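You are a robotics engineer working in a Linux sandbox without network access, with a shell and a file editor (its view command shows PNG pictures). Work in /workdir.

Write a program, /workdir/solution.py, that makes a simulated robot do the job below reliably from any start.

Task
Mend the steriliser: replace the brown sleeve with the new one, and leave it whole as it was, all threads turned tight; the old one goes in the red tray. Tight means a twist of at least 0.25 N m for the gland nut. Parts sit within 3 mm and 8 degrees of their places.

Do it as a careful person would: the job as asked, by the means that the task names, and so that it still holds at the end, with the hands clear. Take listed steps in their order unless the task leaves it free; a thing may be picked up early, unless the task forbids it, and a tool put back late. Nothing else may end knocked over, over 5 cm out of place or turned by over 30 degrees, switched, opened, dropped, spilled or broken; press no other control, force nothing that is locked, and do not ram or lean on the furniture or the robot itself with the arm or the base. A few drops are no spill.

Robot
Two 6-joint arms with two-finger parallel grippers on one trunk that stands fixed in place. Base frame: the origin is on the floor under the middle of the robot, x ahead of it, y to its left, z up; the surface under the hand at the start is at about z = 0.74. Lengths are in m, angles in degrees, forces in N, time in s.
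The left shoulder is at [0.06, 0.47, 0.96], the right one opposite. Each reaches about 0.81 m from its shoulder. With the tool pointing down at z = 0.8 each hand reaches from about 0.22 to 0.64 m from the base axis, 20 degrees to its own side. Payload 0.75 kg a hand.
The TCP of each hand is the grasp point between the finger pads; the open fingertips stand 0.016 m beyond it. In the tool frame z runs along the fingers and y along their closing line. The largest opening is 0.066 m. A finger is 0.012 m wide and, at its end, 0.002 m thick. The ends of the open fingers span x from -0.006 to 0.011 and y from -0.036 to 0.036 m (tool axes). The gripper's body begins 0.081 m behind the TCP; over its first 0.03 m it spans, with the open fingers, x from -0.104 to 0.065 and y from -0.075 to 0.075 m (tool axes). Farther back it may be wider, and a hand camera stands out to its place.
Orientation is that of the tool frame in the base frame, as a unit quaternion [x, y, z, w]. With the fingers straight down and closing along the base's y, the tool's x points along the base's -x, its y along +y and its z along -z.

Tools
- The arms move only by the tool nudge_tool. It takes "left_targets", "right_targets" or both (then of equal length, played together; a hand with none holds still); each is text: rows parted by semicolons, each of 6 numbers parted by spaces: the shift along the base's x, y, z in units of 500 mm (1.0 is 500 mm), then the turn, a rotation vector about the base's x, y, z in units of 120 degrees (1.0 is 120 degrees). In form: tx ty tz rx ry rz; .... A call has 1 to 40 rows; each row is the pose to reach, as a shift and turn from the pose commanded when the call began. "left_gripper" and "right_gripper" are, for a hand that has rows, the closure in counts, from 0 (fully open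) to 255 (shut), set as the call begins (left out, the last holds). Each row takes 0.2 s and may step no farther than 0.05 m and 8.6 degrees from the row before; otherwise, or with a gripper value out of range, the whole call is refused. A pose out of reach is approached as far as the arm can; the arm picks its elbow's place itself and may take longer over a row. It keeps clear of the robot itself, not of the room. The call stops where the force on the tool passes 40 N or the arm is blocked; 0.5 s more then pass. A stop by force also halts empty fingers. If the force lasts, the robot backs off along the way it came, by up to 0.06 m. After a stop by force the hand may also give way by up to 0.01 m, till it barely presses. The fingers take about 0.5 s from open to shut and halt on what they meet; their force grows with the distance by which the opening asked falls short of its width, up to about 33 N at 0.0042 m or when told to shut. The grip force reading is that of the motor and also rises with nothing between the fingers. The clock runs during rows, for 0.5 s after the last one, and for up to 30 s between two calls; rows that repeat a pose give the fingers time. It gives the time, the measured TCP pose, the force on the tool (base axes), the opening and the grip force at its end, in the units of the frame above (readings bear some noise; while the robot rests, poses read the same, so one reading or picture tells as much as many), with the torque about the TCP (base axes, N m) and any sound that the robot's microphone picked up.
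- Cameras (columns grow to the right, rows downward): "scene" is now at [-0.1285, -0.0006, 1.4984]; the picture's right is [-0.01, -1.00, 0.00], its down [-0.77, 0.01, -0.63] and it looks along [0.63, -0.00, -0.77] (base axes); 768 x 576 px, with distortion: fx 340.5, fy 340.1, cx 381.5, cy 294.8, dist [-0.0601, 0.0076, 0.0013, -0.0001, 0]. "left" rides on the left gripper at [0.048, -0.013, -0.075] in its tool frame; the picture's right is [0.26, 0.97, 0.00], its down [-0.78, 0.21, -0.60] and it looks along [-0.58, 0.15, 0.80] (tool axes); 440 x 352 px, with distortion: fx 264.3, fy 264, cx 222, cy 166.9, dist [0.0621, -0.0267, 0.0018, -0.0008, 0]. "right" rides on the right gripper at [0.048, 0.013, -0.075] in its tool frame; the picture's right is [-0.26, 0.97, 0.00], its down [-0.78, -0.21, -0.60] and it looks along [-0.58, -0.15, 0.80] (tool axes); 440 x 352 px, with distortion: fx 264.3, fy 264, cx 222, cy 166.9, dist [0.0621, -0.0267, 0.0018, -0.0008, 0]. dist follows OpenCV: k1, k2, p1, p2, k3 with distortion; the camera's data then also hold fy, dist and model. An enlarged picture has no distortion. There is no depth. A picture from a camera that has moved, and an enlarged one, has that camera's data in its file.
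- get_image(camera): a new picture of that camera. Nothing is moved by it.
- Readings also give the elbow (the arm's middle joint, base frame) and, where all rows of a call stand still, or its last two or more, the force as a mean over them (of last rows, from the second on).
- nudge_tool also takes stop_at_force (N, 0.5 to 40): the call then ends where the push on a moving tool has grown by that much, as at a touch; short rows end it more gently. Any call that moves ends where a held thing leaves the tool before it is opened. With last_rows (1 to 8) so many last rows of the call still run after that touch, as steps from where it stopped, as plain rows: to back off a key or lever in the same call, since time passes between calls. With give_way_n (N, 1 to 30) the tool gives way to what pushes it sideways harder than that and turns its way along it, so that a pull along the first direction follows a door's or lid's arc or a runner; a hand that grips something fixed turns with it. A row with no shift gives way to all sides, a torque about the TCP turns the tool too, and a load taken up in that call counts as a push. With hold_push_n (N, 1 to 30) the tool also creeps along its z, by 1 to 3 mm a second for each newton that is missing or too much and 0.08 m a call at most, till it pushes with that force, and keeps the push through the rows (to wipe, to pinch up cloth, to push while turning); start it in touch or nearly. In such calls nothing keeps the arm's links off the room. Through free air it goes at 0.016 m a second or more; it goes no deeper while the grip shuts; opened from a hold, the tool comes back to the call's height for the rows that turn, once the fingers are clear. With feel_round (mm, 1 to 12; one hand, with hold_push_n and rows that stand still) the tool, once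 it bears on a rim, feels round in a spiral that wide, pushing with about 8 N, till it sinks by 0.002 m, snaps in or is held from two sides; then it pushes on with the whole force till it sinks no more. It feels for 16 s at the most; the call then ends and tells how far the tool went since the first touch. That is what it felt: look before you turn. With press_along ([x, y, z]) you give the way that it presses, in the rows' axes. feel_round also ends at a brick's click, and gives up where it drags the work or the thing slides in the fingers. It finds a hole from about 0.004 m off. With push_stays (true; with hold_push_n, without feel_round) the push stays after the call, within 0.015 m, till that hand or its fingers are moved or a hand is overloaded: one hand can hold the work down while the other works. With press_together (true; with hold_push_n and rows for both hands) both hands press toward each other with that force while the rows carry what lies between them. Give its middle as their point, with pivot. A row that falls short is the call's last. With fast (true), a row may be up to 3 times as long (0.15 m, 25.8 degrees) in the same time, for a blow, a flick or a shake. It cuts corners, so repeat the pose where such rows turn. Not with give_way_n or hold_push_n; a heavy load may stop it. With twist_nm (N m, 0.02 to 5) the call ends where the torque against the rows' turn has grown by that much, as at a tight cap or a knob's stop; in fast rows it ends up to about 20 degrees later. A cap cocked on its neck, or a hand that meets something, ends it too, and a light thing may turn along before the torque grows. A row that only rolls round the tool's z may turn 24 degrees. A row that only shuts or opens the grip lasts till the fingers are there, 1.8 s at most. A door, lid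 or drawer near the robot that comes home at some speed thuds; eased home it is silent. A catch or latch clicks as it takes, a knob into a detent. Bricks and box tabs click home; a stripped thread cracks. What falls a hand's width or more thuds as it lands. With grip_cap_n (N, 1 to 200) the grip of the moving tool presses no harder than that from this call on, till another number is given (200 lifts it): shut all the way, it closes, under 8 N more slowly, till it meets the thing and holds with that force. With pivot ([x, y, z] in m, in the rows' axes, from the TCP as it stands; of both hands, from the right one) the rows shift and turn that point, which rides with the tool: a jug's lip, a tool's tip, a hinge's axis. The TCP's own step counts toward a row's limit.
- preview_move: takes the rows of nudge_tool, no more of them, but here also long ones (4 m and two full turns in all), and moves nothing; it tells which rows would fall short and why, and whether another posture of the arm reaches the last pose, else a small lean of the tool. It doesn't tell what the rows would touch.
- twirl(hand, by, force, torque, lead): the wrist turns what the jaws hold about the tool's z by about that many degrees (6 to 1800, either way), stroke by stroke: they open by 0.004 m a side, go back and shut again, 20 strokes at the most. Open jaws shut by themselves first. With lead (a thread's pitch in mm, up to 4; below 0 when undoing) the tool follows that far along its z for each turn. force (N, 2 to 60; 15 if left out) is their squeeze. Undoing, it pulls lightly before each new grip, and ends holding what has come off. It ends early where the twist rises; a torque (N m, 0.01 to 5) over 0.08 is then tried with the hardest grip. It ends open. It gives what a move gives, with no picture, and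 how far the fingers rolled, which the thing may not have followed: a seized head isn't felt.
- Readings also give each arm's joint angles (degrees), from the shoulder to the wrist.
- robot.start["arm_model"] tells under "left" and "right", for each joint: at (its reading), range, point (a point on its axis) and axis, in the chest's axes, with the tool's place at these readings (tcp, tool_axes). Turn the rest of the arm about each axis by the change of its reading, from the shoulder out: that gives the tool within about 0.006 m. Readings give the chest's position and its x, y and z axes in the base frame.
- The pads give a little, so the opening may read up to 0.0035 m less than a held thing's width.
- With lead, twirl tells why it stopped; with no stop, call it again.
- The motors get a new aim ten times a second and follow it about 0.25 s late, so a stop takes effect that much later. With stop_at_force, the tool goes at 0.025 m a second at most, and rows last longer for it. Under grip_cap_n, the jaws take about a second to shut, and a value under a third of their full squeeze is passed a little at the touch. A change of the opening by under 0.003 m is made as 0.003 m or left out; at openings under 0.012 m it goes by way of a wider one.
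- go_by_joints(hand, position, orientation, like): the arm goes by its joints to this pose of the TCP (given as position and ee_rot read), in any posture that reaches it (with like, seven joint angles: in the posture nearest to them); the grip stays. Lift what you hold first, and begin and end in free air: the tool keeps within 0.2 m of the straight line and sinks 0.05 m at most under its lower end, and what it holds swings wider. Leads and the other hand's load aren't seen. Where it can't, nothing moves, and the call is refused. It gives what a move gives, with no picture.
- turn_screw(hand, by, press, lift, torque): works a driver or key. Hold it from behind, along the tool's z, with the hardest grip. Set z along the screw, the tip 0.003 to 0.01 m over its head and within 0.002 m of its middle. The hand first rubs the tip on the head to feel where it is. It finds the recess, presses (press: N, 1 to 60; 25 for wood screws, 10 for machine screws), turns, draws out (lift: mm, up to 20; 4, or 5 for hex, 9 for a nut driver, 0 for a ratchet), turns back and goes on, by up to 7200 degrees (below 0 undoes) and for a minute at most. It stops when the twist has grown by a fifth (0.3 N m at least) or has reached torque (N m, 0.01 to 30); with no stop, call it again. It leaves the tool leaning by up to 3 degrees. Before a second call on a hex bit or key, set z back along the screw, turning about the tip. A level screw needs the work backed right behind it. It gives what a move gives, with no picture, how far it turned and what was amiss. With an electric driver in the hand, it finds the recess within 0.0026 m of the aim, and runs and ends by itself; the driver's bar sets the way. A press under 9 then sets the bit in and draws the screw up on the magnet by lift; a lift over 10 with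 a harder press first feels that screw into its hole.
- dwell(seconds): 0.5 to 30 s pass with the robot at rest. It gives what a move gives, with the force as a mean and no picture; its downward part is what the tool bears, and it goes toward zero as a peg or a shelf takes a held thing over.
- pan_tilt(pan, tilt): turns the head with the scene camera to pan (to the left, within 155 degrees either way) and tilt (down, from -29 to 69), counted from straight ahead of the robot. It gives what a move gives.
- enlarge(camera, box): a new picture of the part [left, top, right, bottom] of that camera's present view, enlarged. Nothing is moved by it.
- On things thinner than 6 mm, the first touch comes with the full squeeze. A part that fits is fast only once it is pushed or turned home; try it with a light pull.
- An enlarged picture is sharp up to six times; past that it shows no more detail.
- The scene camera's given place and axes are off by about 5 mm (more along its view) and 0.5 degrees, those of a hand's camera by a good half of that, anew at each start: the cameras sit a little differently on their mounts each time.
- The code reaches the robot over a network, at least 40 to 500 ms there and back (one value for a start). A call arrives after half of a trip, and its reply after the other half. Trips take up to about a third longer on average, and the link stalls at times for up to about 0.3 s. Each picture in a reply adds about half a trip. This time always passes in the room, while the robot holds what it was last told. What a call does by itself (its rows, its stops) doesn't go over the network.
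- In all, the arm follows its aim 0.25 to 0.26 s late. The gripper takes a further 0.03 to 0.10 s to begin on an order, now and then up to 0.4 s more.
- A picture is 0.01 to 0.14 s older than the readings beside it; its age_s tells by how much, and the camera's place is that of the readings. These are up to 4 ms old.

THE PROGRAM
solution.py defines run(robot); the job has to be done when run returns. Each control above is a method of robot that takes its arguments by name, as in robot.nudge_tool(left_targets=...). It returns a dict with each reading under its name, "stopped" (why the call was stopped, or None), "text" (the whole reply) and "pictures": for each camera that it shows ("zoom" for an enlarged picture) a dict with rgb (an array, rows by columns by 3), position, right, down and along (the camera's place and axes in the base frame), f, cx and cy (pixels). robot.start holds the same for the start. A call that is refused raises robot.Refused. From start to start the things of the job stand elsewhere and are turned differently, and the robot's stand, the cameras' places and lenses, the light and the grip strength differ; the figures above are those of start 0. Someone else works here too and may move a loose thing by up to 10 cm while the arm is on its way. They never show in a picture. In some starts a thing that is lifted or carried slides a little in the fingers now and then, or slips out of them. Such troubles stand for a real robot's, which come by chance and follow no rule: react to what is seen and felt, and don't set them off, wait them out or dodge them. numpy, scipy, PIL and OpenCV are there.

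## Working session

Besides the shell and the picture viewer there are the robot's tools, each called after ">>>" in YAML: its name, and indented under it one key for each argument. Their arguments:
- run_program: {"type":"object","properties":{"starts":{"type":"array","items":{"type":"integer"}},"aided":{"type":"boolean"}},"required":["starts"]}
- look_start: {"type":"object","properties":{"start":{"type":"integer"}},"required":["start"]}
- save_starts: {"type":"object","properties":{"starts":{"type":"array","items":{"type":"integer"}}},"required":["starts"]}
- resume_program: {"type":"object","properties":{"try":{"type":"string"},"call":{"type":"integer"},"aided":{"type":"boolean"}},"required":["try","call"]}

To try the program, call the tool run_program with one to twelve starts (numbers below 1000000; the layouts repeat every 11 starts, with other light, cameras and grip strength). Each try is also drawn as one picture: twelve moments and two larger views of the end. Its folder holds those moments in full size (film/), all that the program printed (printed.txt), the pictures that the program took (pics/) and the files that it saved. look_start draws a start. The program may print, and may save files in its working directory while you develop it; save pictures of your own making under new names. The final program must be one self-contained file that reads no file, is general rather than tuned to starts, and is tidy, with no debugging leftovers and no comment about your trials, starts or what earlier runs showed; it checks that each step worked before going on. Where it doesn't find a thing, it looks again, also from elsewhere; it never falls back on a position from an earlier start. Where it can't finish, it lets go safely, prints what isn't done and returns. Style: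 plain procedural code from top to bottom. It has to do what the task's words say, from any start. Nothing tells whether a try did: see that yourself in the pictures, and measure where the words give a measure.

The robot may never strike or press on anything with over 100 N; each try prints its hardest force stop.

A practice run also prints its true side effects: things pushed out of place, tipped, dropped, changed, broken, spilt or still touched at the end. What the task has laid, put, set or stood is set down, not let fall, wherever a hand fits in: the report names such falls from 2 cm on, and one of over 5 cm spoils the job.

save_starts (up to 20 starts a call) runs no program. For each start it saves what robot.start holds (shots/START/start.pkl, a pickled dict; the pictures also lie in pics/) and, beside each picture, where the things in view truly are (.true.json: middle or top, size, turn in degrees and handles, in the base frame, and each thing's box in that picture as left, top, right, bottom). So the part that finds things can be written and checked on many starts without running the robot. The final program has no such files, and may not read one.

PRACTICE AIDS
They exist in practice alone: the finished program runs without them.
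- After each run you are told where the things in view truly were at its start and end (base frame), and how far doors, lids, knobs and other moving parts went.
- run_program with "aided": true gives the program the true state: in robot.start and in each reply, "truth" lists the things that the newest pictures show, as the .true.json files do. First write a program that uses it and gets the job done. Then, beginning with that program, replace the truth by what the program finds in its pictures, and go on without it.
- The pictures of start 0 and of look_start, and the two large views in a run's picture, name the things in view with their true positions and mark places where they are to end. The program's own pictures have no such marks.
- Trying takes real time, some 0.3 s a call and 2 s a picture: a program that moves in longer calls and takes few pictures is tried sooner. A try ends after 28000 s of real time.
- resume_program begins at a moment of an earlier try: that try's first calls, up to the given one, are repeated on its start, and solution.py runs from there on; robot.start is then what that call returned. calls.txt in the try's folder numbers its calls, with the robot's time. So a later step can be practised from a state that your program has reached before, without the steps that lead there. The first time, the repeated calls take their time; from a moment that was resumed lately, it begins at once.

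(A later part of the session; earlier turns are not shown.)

View /workdir/pics/m.png

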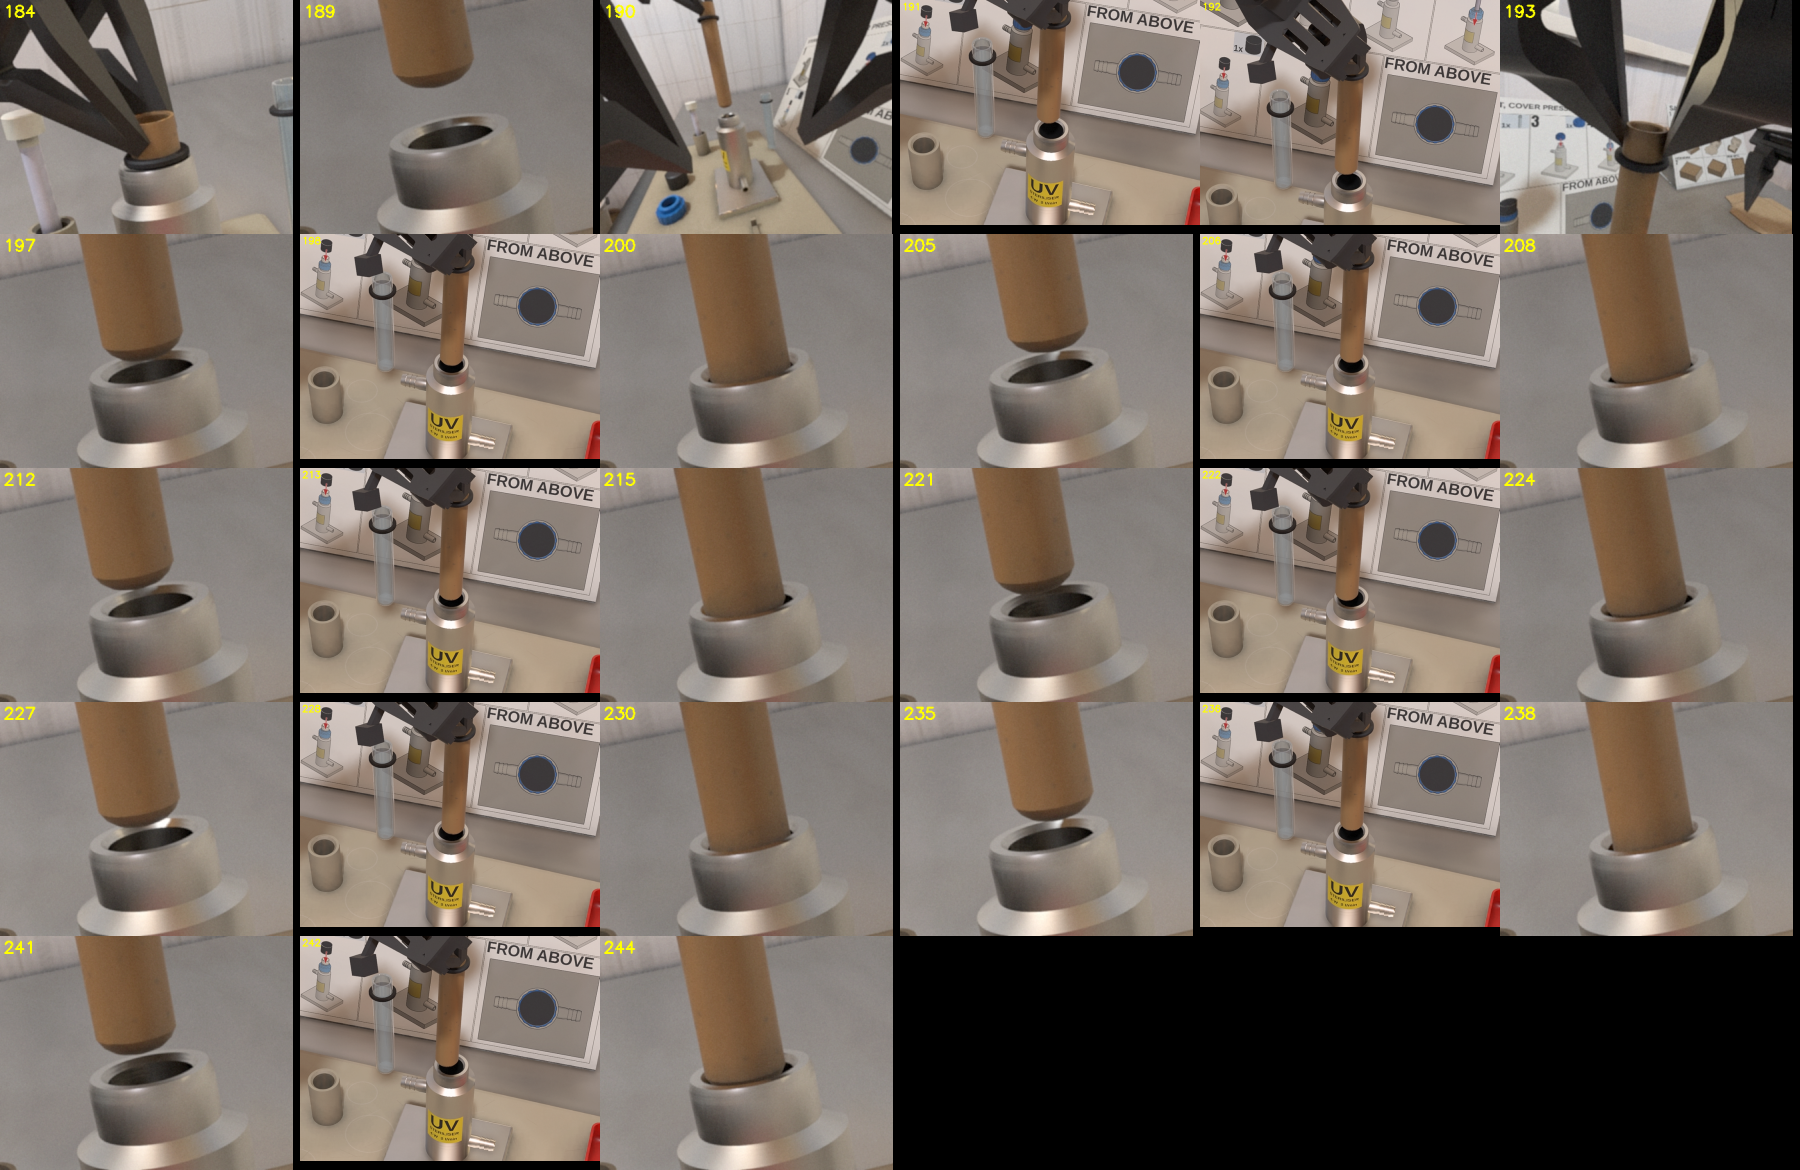

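```bash
cd /workdir && ls && ls src dev runs && cat src/p1_geom.py src/p2_shapes.py
```

```text
boxpnp.py
build.py
dev
last.sh
mont.py
pics
pics.sh
runs
shots
solution.py
src
src_old1
start0
vm.py
dev:
V.pkl
V2.pkl
base0.py
e1.py
e2.py
edge.py
h.py
kin.py
lib.py
m1.py
m10.py
m11.py
m2.py
m3.py
m4.py
m5.py
m6.py
m7.py
m8.py
m9.py
plot.py
t1.py
t2.py
t3.py
t4.py
t5.py
t6.py
t7.py
t8.py
t9.py
vis0.py

runs:
002_start1
003_start0
005_start0
005_start1
006_start2
007_start2
008_start2
009_start2
010_start2
011_start2
012_start2
012_start3
013_start0
013_start8
014_start0
015_start0
016_start2
017_start2
018_start2

src:
dbg.py
p1_geom.py
p2_shapes.py
p3_vision.py
p4_motion.py
p5_survey.py
"""Replace the sleeve of a UV steriliser with two camera-guided arms.

All poses are 4x4 matrices in the board frame: the origin lies on the work
board under the steriliser's axis, x points away from the robot, z points up.
"""
import cv2
import numpy as np
from scipy.optimize import least_squares
from scipy.spatial import ConvexHull
from scipy.spatial.transform import Rotation

HANDS = ("left", "right")
JOINTS = [0, 1, 3, 4, 5, 6]
UP = np.array([0.0, 0.0, 1.0])
LEVER = np.array([1, 1, 1, 0.15, 0.15, 0.15])     # weighs turns against shifts
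BOARD_HEIGHT = 0.75

S = {}      # all that the program has measured so far


class Trouble(Exception):
    """A step could not be done or did not check out."""


# ------------------------------------------------------------------ geometry

def unit(v):
    return v / np.maximum(np.linalg.norm(v, axis=-1, keepdims=True), 1e-12)


def norm(v):
    return float(np.linalg.norm(v))


def rot(vector):
    return cv2.Rodrigues(np.asarray(vector, float))[0]


def rotvec(R):
    return Rotation.from_matrix(R[:3, :3]).as_rotvec()


def pose(p=(0, 0, 0), R=None):
    T = np.eye(4)
    T[:3, 3] = p
    if R is not None:
        T[:3, :3] = R
    return T


def small(x):
    """The pose made of a shift x[:3] and a rotation vector x[3:]."""
    return pose(x[:3], rot(x[3:6]))


def inv(T):
    return pose(-T[:3, :3].T @ T[:3, 3], T[:3, :3].T)


def carry(T, points):
    return np.asarray(points) @ T[:3, :3].T + T[:3, 3]


def raised(T, height):
    return pose((0, 0, height)) @ T


def gap(A, B):
    """Shift and rotation vector, in the outer frame, that lead from A to B."""
    return np.r_[B[:3, 3] - A[:3, 3], rotvec(B[:3, :3] @ A[:3, :3].T)]


def between(A, B, share):
    g = gap(A, B) * share
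    return pose(A[:3, 3] + g[:3], rot(g[3:]) @ A[:3, :3])


def squared_up(R):
    u, _, vt = np.linalg.svd(np.asarray(R, float))
    return u @ vt


def pointing(yaw, pitch, roll=0.0):
    """Tool axes: pitch 0 points down, pitch 90 points level along yaw."""
    lean = Rotation.from_euler("ZY", [yaw, -pitch], degrees=True).as_matrix()
    return lean @ np.diag([-1.0, 1.0, -1.0]) @ rot(UP * np.radians(roll))


def swing(a, b):
    """The shortest rotation that takes direction a to direction b."""
    axis = np.cross(a, b)
    return rot(unit(axis) * np.arctan2(norm(axis), np.dot(a, b)))


def tilt(T):
    return float(np.degrees(np.arccos(np.clip(T[2, 2], -1, 1))))


def heading(v):
    return float(np.degrees(np.arctan2(v[1], v[0])))


# ---------------------------------------------------------------- kinematics

def read_arm_models(start):
    chest = pose(start["chest position"], squared_up(np.array(start["chest axes"]).T))
    for hand in HANDS:
        m = start["arm_model"][hand]
        S[hand] = dict(
            zero=np.radians(np.array(m["at"])[JOINTS]),
            limits=np.radians(np.array(m["range"])[JOINTS]),
            points=carry(chest, np.array(m["point"])[JOINTS]),
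            axes=unit(np.array(m["axis"])[JOINTS]) @ chest[:3, :3].T,
            tool=chest @ pose(m["tcp"], squared_up(np.array(m["tool_axes"]).T)),
            offsets=np.zeros(6), mount=np.zeros(6), stand=np.zeros(6), sightings=[],
            slack=np.radians([0.13, 1.0, 0.35, 0.05, 0.08, 0.1]), sag=np.zeros(6), holds=None)
    take_reading(start)
    for hand in HANDS:
        S[hand]["aim"] = joints(hand)


def chain(hand, q):
    """Tool pose (base frame) and Jacobian for joint angles q."""
    arm = S[hand]
    T, axes, points = np.eye(4), [], []
    for axis, point, angle in zip(arm["axes"], arm["points"], q - arm["zero"]):
        axes.append(T[:3, :3] @ axis)
        points.append(carry(T, point))
        R = rot(axis * angle)
        T = T @ pose(point - R @ point, R)
    T = T @ arm["tool"]
    axes = np.array(axes)
    return T, np.vstack([np.cross(axes, T[:3, 3] - np.array(points)).T, axes.T])


def take_reading(reply):
    """Note a reply; the joint angles are sharpened by the finer reading of the tool."""
    S["reading"] = reply
    for hand in HANDS:
        q = np.radians(np.array(reply[hand + "_joint angles"])[JOINTS])
        read = pose(reply[hand + "_position"], Rotation.from_quat(reply[hand + "_ee_rot"]).as_matrix())
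        T, J = chain(hand, q)
        J, error = J * LEVER[:, None], gap(T, read) * LEVER
        S[hand].update(q=q + np.linalg.solve(J.T @ J + np.eye(6) * 3e-4, J.T @ error), read=read)


def joints(hand):
    return S[hand]["q"]


def footing(hand):
    """The base frame as this arm's calibration places it."""
    return small(S[hand]["stand"]) @ S["board"]


def true_pose(hand, q):
    return footing(hand) @ chain(hand, q + S[hand]["offsets"])[0]


def tool(hand):
    return true_pose(hand, joints(hand))


def solve(hand, target, q):
    """Joint readings near q that put the tool truly at target, or None."""
    arm = S[hand]
    goal = inv(footing(hand)) @ target
    for _ in range(40):
        T, J = chain(hand, q + arm["offsets"])
        error, J = gap(T, goal) * LEVER, J * LEVER[:, None]
        if norm(error) < 2e-5:
            low, high = (arm["limits"] + np.radians([3, -3])).T
            bent = min(q[2], q[2] + arm["offsets"][2]) > np.radians(17)
            return q if bent and (q > low).all() and (q < high).all() else None
        step = np.linalg.solve(J.T @ J + np.eye(6) * 2e-6, J.T @ error)
        q = q + step * min(1.0, 0.35 / np.abs(step).max())
    return None


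def posture(hand, target):
    """The plain elbow-up posture that reaches target, or None."""
    arm = S[hand]
    goal = inv(footing(hand)) @ target
    wrist = goal[:3, 3] - 0.2 * goal[:3, 2]
    if norm(wrist - arm["points"][1]) > 0.615:
        return None
    waist = np.radians(heading(wrist - arm["points"][1])) * np.sign(arm["axes"][0][2])
    q = np.array([waist, 0.2, 1.4, 0.0, 0.0, 0.0])
    axes = chain(hand, q)[1][3:].T
    along = np.sign(axes[3] @ chain(hand, q)[0][:3, 2]) * axes[3]
    bend = np.cross(along, goal[:3, 2])
    way = 1.0 if axes[4] @ bend > 0 else -1.0
    q[4] = way * np.arctan2(norm(bend), along @ goal[:3, 2])
    q[3] = np.arctan2(way * np.cross(axes[4], bend) @ axes[3], way * axes[4] @ bend)
    T, J = chain(hand, q)
    q[5] = gap(T, goal)[3:] @ J[3:, 5]
    return solve(hand, target, q)


def shoulder(hand):
    return carry(S["board"], S[hand]["points"][1])


def reach_heading(hand, point):
    return heading(np.asarray(point) - shoulder(hand))


# -------------------------------------------------------------------- shapes
# A shape lists solid drums (x, y, radius, low, high), circles (x, y, radius,
# height), drums whose outline shows, straight edges and convex solids.

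def turned(drums, circles, outlines=None, at=(0.0, 0.0)):
    outlines = drums if outlines is None else outlines
    return dict(drums=[at + d for d in drums], circles=[at + c for c in circles],
                outlines=[at + d for d in outlines], lines=[], hulls=[])


def block(x, y, half_x, half_y, low, high, corner):
    lines = []
    for s in (1, -1):
        lines.append(([x + s * half_x, y - half_y + corner, high], [x + s * half_x, y + half_y - corner, high]))
        lines.append(([x - half_x + corner, y + s * half_y, high], [x + half_x - corner, y + s * half_y, high]))
    corners = [[x + a * half_x, y + b * half_y, z] for a in (1, -1) for b in (1, -1) for z in (low, high)]
    return dict(drums=[], circles=[], outlines=[], lines=lines, hulls=[faces(corners)])


def faces(corners):
    return np.unique(ConvexHull(np.array(corners)).equations.round(7), axis=0)


def joined(*shapes):
    return {key: sum((s[key] for s in shapes), []) for key in shapes[0]}


LAMP_CUP = (-0.075, 0.175)
SLEEVE_CUP = (0.015, 0.150)
TRAY_OFFSET = (-0.030, -0.195)
CHAMBER_TOP = 0.145

BOARD = joined(
    block(-0.045, 0, 0.1495, 0.2495, -0.01, 0.0, 0.015),
    block(0, 0, 0.0492, 0.0643, 0.0, 0.0112, 0.004),
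    turned([(0.025, 0.012, 0.122), (0.017, 0.122, CHAMBER_TOP)], [(0.025, 0.012)], [(0.025, 0.016, 0.119)]),
    turned([(0.018, 0, 0.059)], [(0.018, 0), (0.0117, 0.059)], at=LAMP_CUP),
    turned([(0.018, 0, 0.059)], [(0.018, 0), (0.0118, 0.059)], at=SLEEVE_CUP))
TRAY = block(0, 0, 0.0992, 0.0443, 0.0, 0.029, 0.01)
HEAD = turned([(0.0225, 0.137, 0.154), (0.0208, 0.154, 0.185)],
              [(0.0225, 0.137), (0.0208, 0.154), (0.018, 0.187)])


def hand_corners(opening):
    """Corner points of the two fingers and of the gripper's body (tool frame)."""
    half = opening / 2
    fingers = [[[x, s * (half + y), z] for z, xs, ys in (
        (0.016, (-0.006, 0.007), (0, 0.003)), (-0.040, (-0.033, 0.029), (0.012, 0.034)),
        (-0.081, (-0.022, 0.022), (0, 0.034))) for x in xs for y in ys] for s in (1, -1)]
    body = [[x, y, z] for x in (-0.04, 0.04) for y in (-0.075, 0.075) for z in (-0.081, -0.115)]
    return fingers + [body]


def hand_shape(opening):
    hulls = [faces(corners) for corners in hand_corners(max(opening - 0.002, 0.0))]
    return dict(drums=[], circles=[], outlines=[], lines=[], hulls=hulls)


def hidden(points, eye, shape):
    """Which points the shape's solids hide from the eye (all in its frame)."""
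    sight = eye - points
    out = np.zeros(len(points), bool)
    skin = 0.0003
    for x, y, radius, low, high in shape["drums"]:
        p, d = points[:, :2] - (x, y), sight[:, :2]
        a, b = (d * d).sum(1) + 1e-15, (p * d).sum(1)
        square = b * b - a * ((p * p).sum(1) - (radius - skin) ** 2)
        root = np.sqrt(np.maximum(square, 0))
        ends = (np.array([[low + skin], [high - skin]]) - points[:, 2]) / (sight[:, 2] + 1e-12)
        enter = np.maximum(np.maximum((-b - root) / a, ends.min(0)), 0)
        leave = np.minimum(np.minimum((-b + root) / a, ends.max(0)), 1)
        out |= (square > 0) & (enter < leave)
    for planes in shape["hulls"]:
        slope = sight @ planes[:, :3].T + 1e-12
        cut = -(points @ planes[:, :3].T + planes[:, 3] + skin) / slope
        out |= np.where(slope < 0, cut, 0).max(1).clip(0) < np.where(slope > 0, cut, 1).min(1).clip(max=1)
    return out


def edges(shape, eye, spacing):
    """Points on the shape's edges that the eye sees, and the edges' directions."""
    lines = list(shape["lines"])
    for x, y, radius, low, high in shape["outlines"]:
        to_eye = np.r_[eye[:2] - (x, y), 0]
        k = min(radius / max(norm(to_eye), 1e-6), 0.99)
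        for s in (1, -1):
            foot = radius * (k * unit(to_eye) + s * np.sqrt(1 - k * k) * np.cross(UP, unit(to_eye))) + (x, y, 0)
            lines.append((foot + UP * low, foot + UP * high))
    points, tangents = [], []
    for a, b in lines:
        a, b = np.array(a), np.array(b)
        n = int(np.clip(norm(b - a) / spacing, 2, 60))
        points.append(a + (b - a) * (np.arange(n)[:, None] + 0.5) / n)
        tangents.append(np.tile(unit(b - a), (n, 1)))
    for x, y, radius, height in shape["circles"]:
        t = np.linspace(0, 2 * np.pi, int(np.clip(7 * radius / spacing, 12, 90)), endpoint=False)
        points.append(np.c_[x + radius * np.cos(t), y + radius * np.sin(t), 0 * t + height])
        tangents.append(np.c_[-np.sin(t), np.cos(t), 0 * t])
    points, tangents = np.vstack(points), np.vstack(tangents)
    seen = ~hidden(points, eye, shape)
    return points[seen], tangents[seen]
```

```bash
cd /workdir && cat src/p3_vision.py src/p4_motion.py
```

```text
# -------------------------------------------------------------------- vision

def make_view(picture, camera):
    """A picture with its lens, its true pose and the hands that may block it."""
    read = pose(picture["position"], squared_up(np.array([picture[k] for k in ("right", "down", "along")]).T))
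    view = dict(camera=camera, rgb=picture["rgb"], read=read,
                focal=np.array([picture["f"], picture.get("fy", picture["f"])]),
                centre=np.array([picture["cx"], picture["cy"]]) - 0.5,
                dist=np.array(picture.get("dist", np.zeros(5)), float),
                hands=[(hand_shape(S["reading"][h + "_opening"]), tool(h)) for h in HANDS])
    view["smooth"] = cv2.GaussianBlur(16 * np.sqrt(view["rgb"].astype(np.float32) + 4), (0, 0), 0.9)
    if camera == "scene":
        view["pose"] = S["board"] @ read @ S["head"]
    else:
        view["joints"] = joints(camera)
        view["eye"] = inv(S[camera]["read"]) @ read
        view["pose"] = tool(camera) @ view["eye"] @ small(S[camera]["mount"])
    keep(view)  #dbg
    return view


def picture(camera):
    reply = S["robot"].get_image(camera=camera)
    told(reply)  #dbg
    view = make_view(reply["pictures"][camera], camera)
    S["lens", camera] = view
    return view


def close_up(camera, points, margin=0.02):
    """An enlarged picture that shows the given points."""
    lens = dict(S["lens", camera])
    if camera != "scene":
        lens["pose"] = tool(camera) @ S[camera]["eye"] @ small(S[camera]["mount"])
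    points = np.atleast_2d(points)
    pixels = project(lens, points)
    size = np.array(lens["rgb"].shape[1::-1])
    spare = margin * lens["focal"][0] / norm(points.mean(0) - lens["pose"][:3, 3])
    share = np.clip(((np.ptp(pixels, axis=0) + 2 * spare) / size).max(), 1 / 6, 0.95)
    half = share * size / 2
    middle = np.clip((pixels.min(0) + pixels.max(0)) / 2, half, size - half)
    reply = S["robot"].enlarge(camera=camera, box=[int(v) for v in np.r_[middle - half, middle + half]])
    told(reply)  #dbg
    return make_view(reply["pictures"]["zoom"], camera)


def to_pixels(view, local):
    depth = np.maximum(local[..., 2], 1e-3)
    x, y = local[..., 0] / depth, local[..., 1] / depth
    k1, k2, p1, p2, _ = view["dist"]
    r2 = np.minimum(x * x + y * y, 2.5)
    gain = 1 + k1 * r2 + k2 * r2 * r2
    bent = np.stack([x * gain + 2 * p1 * x * y + p2 * (r2 + 2 * x * x),
                     y * gain + 2 * p2 * x * y + p1 * (r2 + 2 * y * y)], -1)
    return view["centre"] + view["focal"] * bent


def project(view, points):
    return to_pixels(view, carry(inv(view["pose"]), points))


def at_height(view, pixel, height):
    """The point at this height that the pixel shows."""
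    K = np.array([[view["focal"][0], 0, view["centre"][0]], [0, view["focal"][1], view["centre"][1]], [0, 0, 1]])
    xy = cv2.undistortPoints(np.array([[pixel]], float), K, view["dist"])[0, 0]
    ray, eye = view["pose"][:3, :3] @ np.r_[xy, 1], view["pose"][:3, 3]
    return eye + ray * (height - eye[2]) / ray[2]


def inside(view, pixels, border=3):
    return (pixels > border).all(-1) & (pixels < np.array(view["rgb"].shape[1::-1]) - 1 - border).all(-1)


def visible_edges(view, things, T, blockers):
    """Edge points of things (shape, pose) under the common pose T that this view shows."""
    eye = view["pose"][:3, 3]
    scale = view["focal"][0] / norm(eye - (T @ things[0][1])[:3, 3])
    placed = [(shape, T @ P) for shape, P in things]
    points, tangents = [], []
    for i, (shape, P) in enumerate(placed):
        p, t = edges(shape, carry(inv(P), eye), max(5 / scale, 0.0008))
        p, t = carry(P, p), t @ P[:3, :3].T
        seen = inside(view, project(view, p))
        for other, Q in placed[:i] + placed[i + 1:] + blockers + view["hands"]:
            seen &= ~hidden(carry(inv(Q), p), carry(inv(Q), eye), other)
        points.append(p[seen])
        tangents.append(t[seen])
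    points, tangents = np.vstack(points), np.vstack(tangents)
    pixels = project(view, points)
    along = unit(project(view, points + 2e-4 * tangents) - pixels)
    return points, pixels, np.c_[along[:, 1], -along[:, 0]], scale


def nearest_edges(view, pixels, normals, reach):
    """How far along each normal the likeliest edge lies, and how clear it is."""
    steps = np.arange(-np.ceil(2 * reach) - 1, np.ceil(2 * reach) + 2) / 2
    total = 0
    for side in (-2, 0, 2):
        at = (pixels + side * normals[:, ::-1] * (-1, 1))[:, None] + steps[None, :, None] * normals[:, None]
        total = total + cv2.remap(view["smooth"], at.astype(np.float32), None, cv2.INTER_LINEAR,
                                  borderMode=cv2.BORDER_REPLICATE)
    slope = np.sqrt((((total[:, 2:] - total[:, :-2]) / 3) ** 2).mean(2))
    peaks = np.where((slope[:, 1:-1] >= slope[:, :-2]) & (slope[:, 1:-1] >= slope[:, 2:]), slope[:, 1:-1], 0)
    steps = steps[2:-2]
    best = np.argmax(np.sqrt(peaks) * np.exp(-(steps / reach) ** 2), 1)
    rows = np.arange(len(best))
    a, b, c = (slope[rows, best + k] for k in range(3))
    fine = np.clip(0.5 * (a - c) / np.minimum(a - 2 * b + c, -1e-6), -1, 1)
    return steps[best] + fine / 2, np.clip((peaks[rows, best] - 0.8) / 3, 0, 1)


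def fit(things, views, T, prior, reaches, blockers=()):
    """Move pose T till the things' edges lie on those in the views.

    prior(T) gives residuals for what else is known; reaches are the search
    widths in metres. Returns the pose and the share of edges that were found.
    """
    share = 0.0
    for reach in reaches:
        matches = []
        for view in views:
            points, pixels, normals, scale = visible_edges(view, things, T, list(blockers))
            if len(points) > 5:
                width = float(np.clip(reach * scale, 2.5, 40))
                shift, weight = nearest_edges(view, pixels, normals, width)
                matches.append((view, carry(inv(T), points), pixels + shift[:, None] * normals,
                                normals, weight, max(width / 5, 0.6), max(1.0, 0.0004 * scale)))
        if not matches:
            return T, 0.0

        def misses(P):
            return [((project(m[0], carry(P, m[1])) - m[2]) * m[3]).sum(1) for m in matches]

        def residuals(x):
            P = T @ small(x)
            parts = [m[4] * np.sign(r) * np.sqrt(np.log1p((r / m[5]) ** 2)) for m, r in zip(matches, misses(P))]
            return np.concatenate(parts + [prior(P)])

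        T = T @ small(least_squares(residuals, np.zeros(6), x_scale=[1e-3] * 3 + [1e-2] * 3, max_nfev=15).x)
        share = np.concatenate([(np.abs(r) < m[6]) * m[4] for m, r in zip(matches, misses(T))]).mean()
    drawn(things, views, T, blockers, share)  #dbg
    return T, float(share)


def near(P, shift, degrees):
    """A prior: the pose lies about so far from P."""
    spread = np.r_[np.broadcast_to(shift, 3), np.radians(np.broadcast_to(degrees, 3))]
    return lambda T: gap(P, T) / spread


def edge_maps(view, blur):
    """Edge strength in eight directions, above that of the surroundings."""
    dx, dy = (cv2.Sobel(view["smooth"], -1, a, b) / 8 for a, b in ((1, 0), (0, 1)))
    maps = []
    for angle in np.arange(8) * np.pi / 8:
        strength = np.minimum(np.sqrt(((dx * np.cos(angle) + dy * np.sin(angle)) ** 2).mean(2)), 6).astype(np.float32)
        maps.append(cv2.GaussianBlur(strength, (0, 0), blur) - cv2.GaussianBlur(strength, (0, 0), 5 * blur))
    return np.array(maps)


def edge_scores(view, maps, pixels, normals):
    bins = np.round(np.arctan2(normals[..., 1], normals[..., 0]) * 8 / np.pi).astype(int) % 8
    ok = inside(view, pixels)
    at = np.round(pixels * ok[..., None]).astype(int)
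    return maps[bins, at[..., 1], at[..., 0]] * ok


def blobs(view, colour):
    """Middles and areas of the red or blue patches in a view, largest first."""
    rgb = cv2.GaussianBlur(view["rgb"], (0, 0), 1.0).astype(float)
    cast = np.median(rgb.reshape(-1, 3), axis=0) + 1
    r, g, b = np.moveaxis(rgb * cast.mean() / cast, -1, 0)
    mask = (r > 1.9 * np.maximum(g, b) + 8) if colour == "red" else (b > 1.6 * r + 8) & (b > 1.15 * g)
    _, _, stats, middles = cv2.connectedComponentsWithStats(mask.astype(np.uint8))
    order = 1 + np.argsort(-stats[1:, 4])
    return [(middles[i], stats[i, 4]) for i in order if stats[i, 4] > 8]


# -------------------------------------------------------------------- motion
# The joints stick until their aim leads them by some slack. The program keeps
# count of each arm's aim and learns the slack from where the arm comes to rest.

def act(control, **arguments):
    reply = getattr(S["robot"], control)(**arguments)
    take_reading(reply)
    acted(control, arguments, reply)  #dbg
    return reply


def opening(hand):
    return S["reading"][hand + "_opening"]


def force(hand):
    return S["board"][:3, :3] @ np.array(S["reading"][hand + "_ft_force"])


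def row_text(steps):
    return ";".join(" ".join("%.6f" % v for v in np.r_[s[:3] / 0.5, np.degrees(s[3:]) / 120]) for s in steps)


def anchor(hand, q=None):
    """Go by the joints to posture q, or stay; the aim is known again afterwards."""
    arm = S[hand]
    arm["aim"] = (joints(hand) if q is None else q) + arm["sag"]
    T = chain(hand, arm["aim"])[0]
    return act("go_by_joints", hand=hand, position=T[:3, 3].tolist(),
               orientation=Rotation.from_matrix(T[:3, :3]).as_quat().tolist(),
               like=np.insert(np.degrees(arm["aim"]), 2, 0).tolist())


def send(hand, aims, **options):
    """Play joint aims as rows."""
    arm = S[hand]
    aims = [arm["aim"]] + list(aims)
    dense = [chain(hand, aims[0])[0]]
    for a, b in zip(aims, aims[1:]):
        g = gap(dense[-1], chain(hand, b)[0])
        if np.array_equal(a[:5], b[:5]):
            n = int(np.degrees(abs(b[5] - a[5])) / 23) + 1
        else:
            n = int(max(norm(g[:3]) / 0.045, np.degrees(norm(g[3:])) / 8)) + 1
        dense += [chain(hand, a + (b - a) * (i + 1) / n)[0] for i in range(n)]
    arm["aim"] = aims[-1]
    while len(dense) > 1:
        count = 1
        while count < min(40, len(dense) - 1) and norm(gap(dense[0], dense[count + 1])[3:]) < 2.75:
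            count += 1
        steps = [gap(dense[0], T) for T in dense[1:count + 1]]
        reply = act("nudge_tool", **{hand + "_targets": row_text(steps)}, **options)
        if reply["stopped"] or "out of reach" in reply["text"]:
            anchor(hand)
            break
        dense = dense[count:]
    return reply


def follow(hand, path, free=True, relax=True, **options):
    """Follow joint postures, leading each joint by its slack; the sag is learnt in free air."""
    arm = S[hand]
    slack, sag = arm["slack"], arm["sag"]
    lead, aims = np.clip(arm["aim"] - sag - path[0], -slack, slack), []
    for before, q in zip(path, path[1:]):
        lead = np.clip(lead + (q - before) * slack / np.radians(0.05), -slack, slack)
        if not aims:
            aims.append(path[0] + sag + lead)
        aims.append(q + sag + lead)
    if np.abs(path[-1] - path[-2]).max() > np.radians(2):
        aims.insert(-1, aims[-1] - 0.3 * (path[-1] - path[-2]))
    ease = np.array([0, 0.7, 0, 0, 0, 0]) * lead
    reply = send(hand, aims + [aims[-1]] + [aims[-1] - ease] * relax, **options)
    if free and not reply["stopped"]:
        far = np.abs(path[-1] - path[0]).max() > np.radians(10)
        miss = np.clip(path[-1] - joints(hand), -0.025, 0.025)
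        arm["sag"] = sag + miss * (0.9 if far else 0.5)
        if not far and abs(lead[1]) == slack[1]:
            slack[1] = np.clip(slack[1] + 0.4 * miss[1] * np.sign(lead[1]), np.radians(0.5), np.radians(1.6))
    return reply


def straight_path(hand, start, target, step):
    """Postures that take the tool from posture start straight to target, or None."""
    here = true_pose(hand, start)
    g = gap(here, target)
    n = int(max(norm(g[:3]) / step, np.degrees(norm(g[3:])) / (step * 200))) + 1
    path = [start]
    for i in range(n):
        path.append(solve(hand, between(here, target, (i + 1) / n), path[-1]))
        if path[-1] is None:
            return None
    return path


def glide(hand, target, step=0.02, **options):
    """Move the tool along a straight line, by step metres a row."""
    path = straight_path(hand, joints(hand), target, step)
    if path is None:
        raise Trouble("the %s arm cannot reach a pose that it needs" % hand)
    return follow(hand, path, **options)


def settle(hand, target, point=(0, 0, 0), within=0.0007, tries=4):
    """Correct what is left, till the given point of the tool is in its place."""
    for _ in range(tries):
        here = tool(hand)
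        miss = carry(target, point) - carry(here, point)
        say("settle", hand, miss * 1000, gap(here, target)[3:] * 57.3, np.degrees(S[hand]["sag"]), np.degrees(S[hand]["slack"][1]))  #dbg
        if norm(miss * (1, 1, 0.5)) < within and norm(gap(here, target)[3:]) < np.radians(0.8):
            break
        glide(hand, target)


def joint_path(hand, start, end):
    g = gap(true_pose(hand, start), true_pose(hand, end))
    n = int(max(norm(g[:3]) / 0.03, np.degrees(np.abs(end - start).max()) / 6)) + 1
    return [start + (end - start) * i / n for i in range(n + 1)]


def fingers(hand, width, squeeze=200):
    """Open the fingers to this width; a width of 0 shuts them with that squeeze."""
    counts = int(np.clip(255 * (1 - width / 0.066), 0, 255))
    rows = row_text([np.zeros(6)] * (7 if width == 0 else 3))
    return act("nudge_tool", **{hand + "_targets": rows, hand + "_gripper": counts}, grip_cap_n=squeeze)


def roll(hand, angle, **options):
    """Turn the last joint alone to this angle."""
    aim = S[hand]["aim"].copy()
    aim[5] = np.radians(angle)
    return send(hand, [aim], **options)
```

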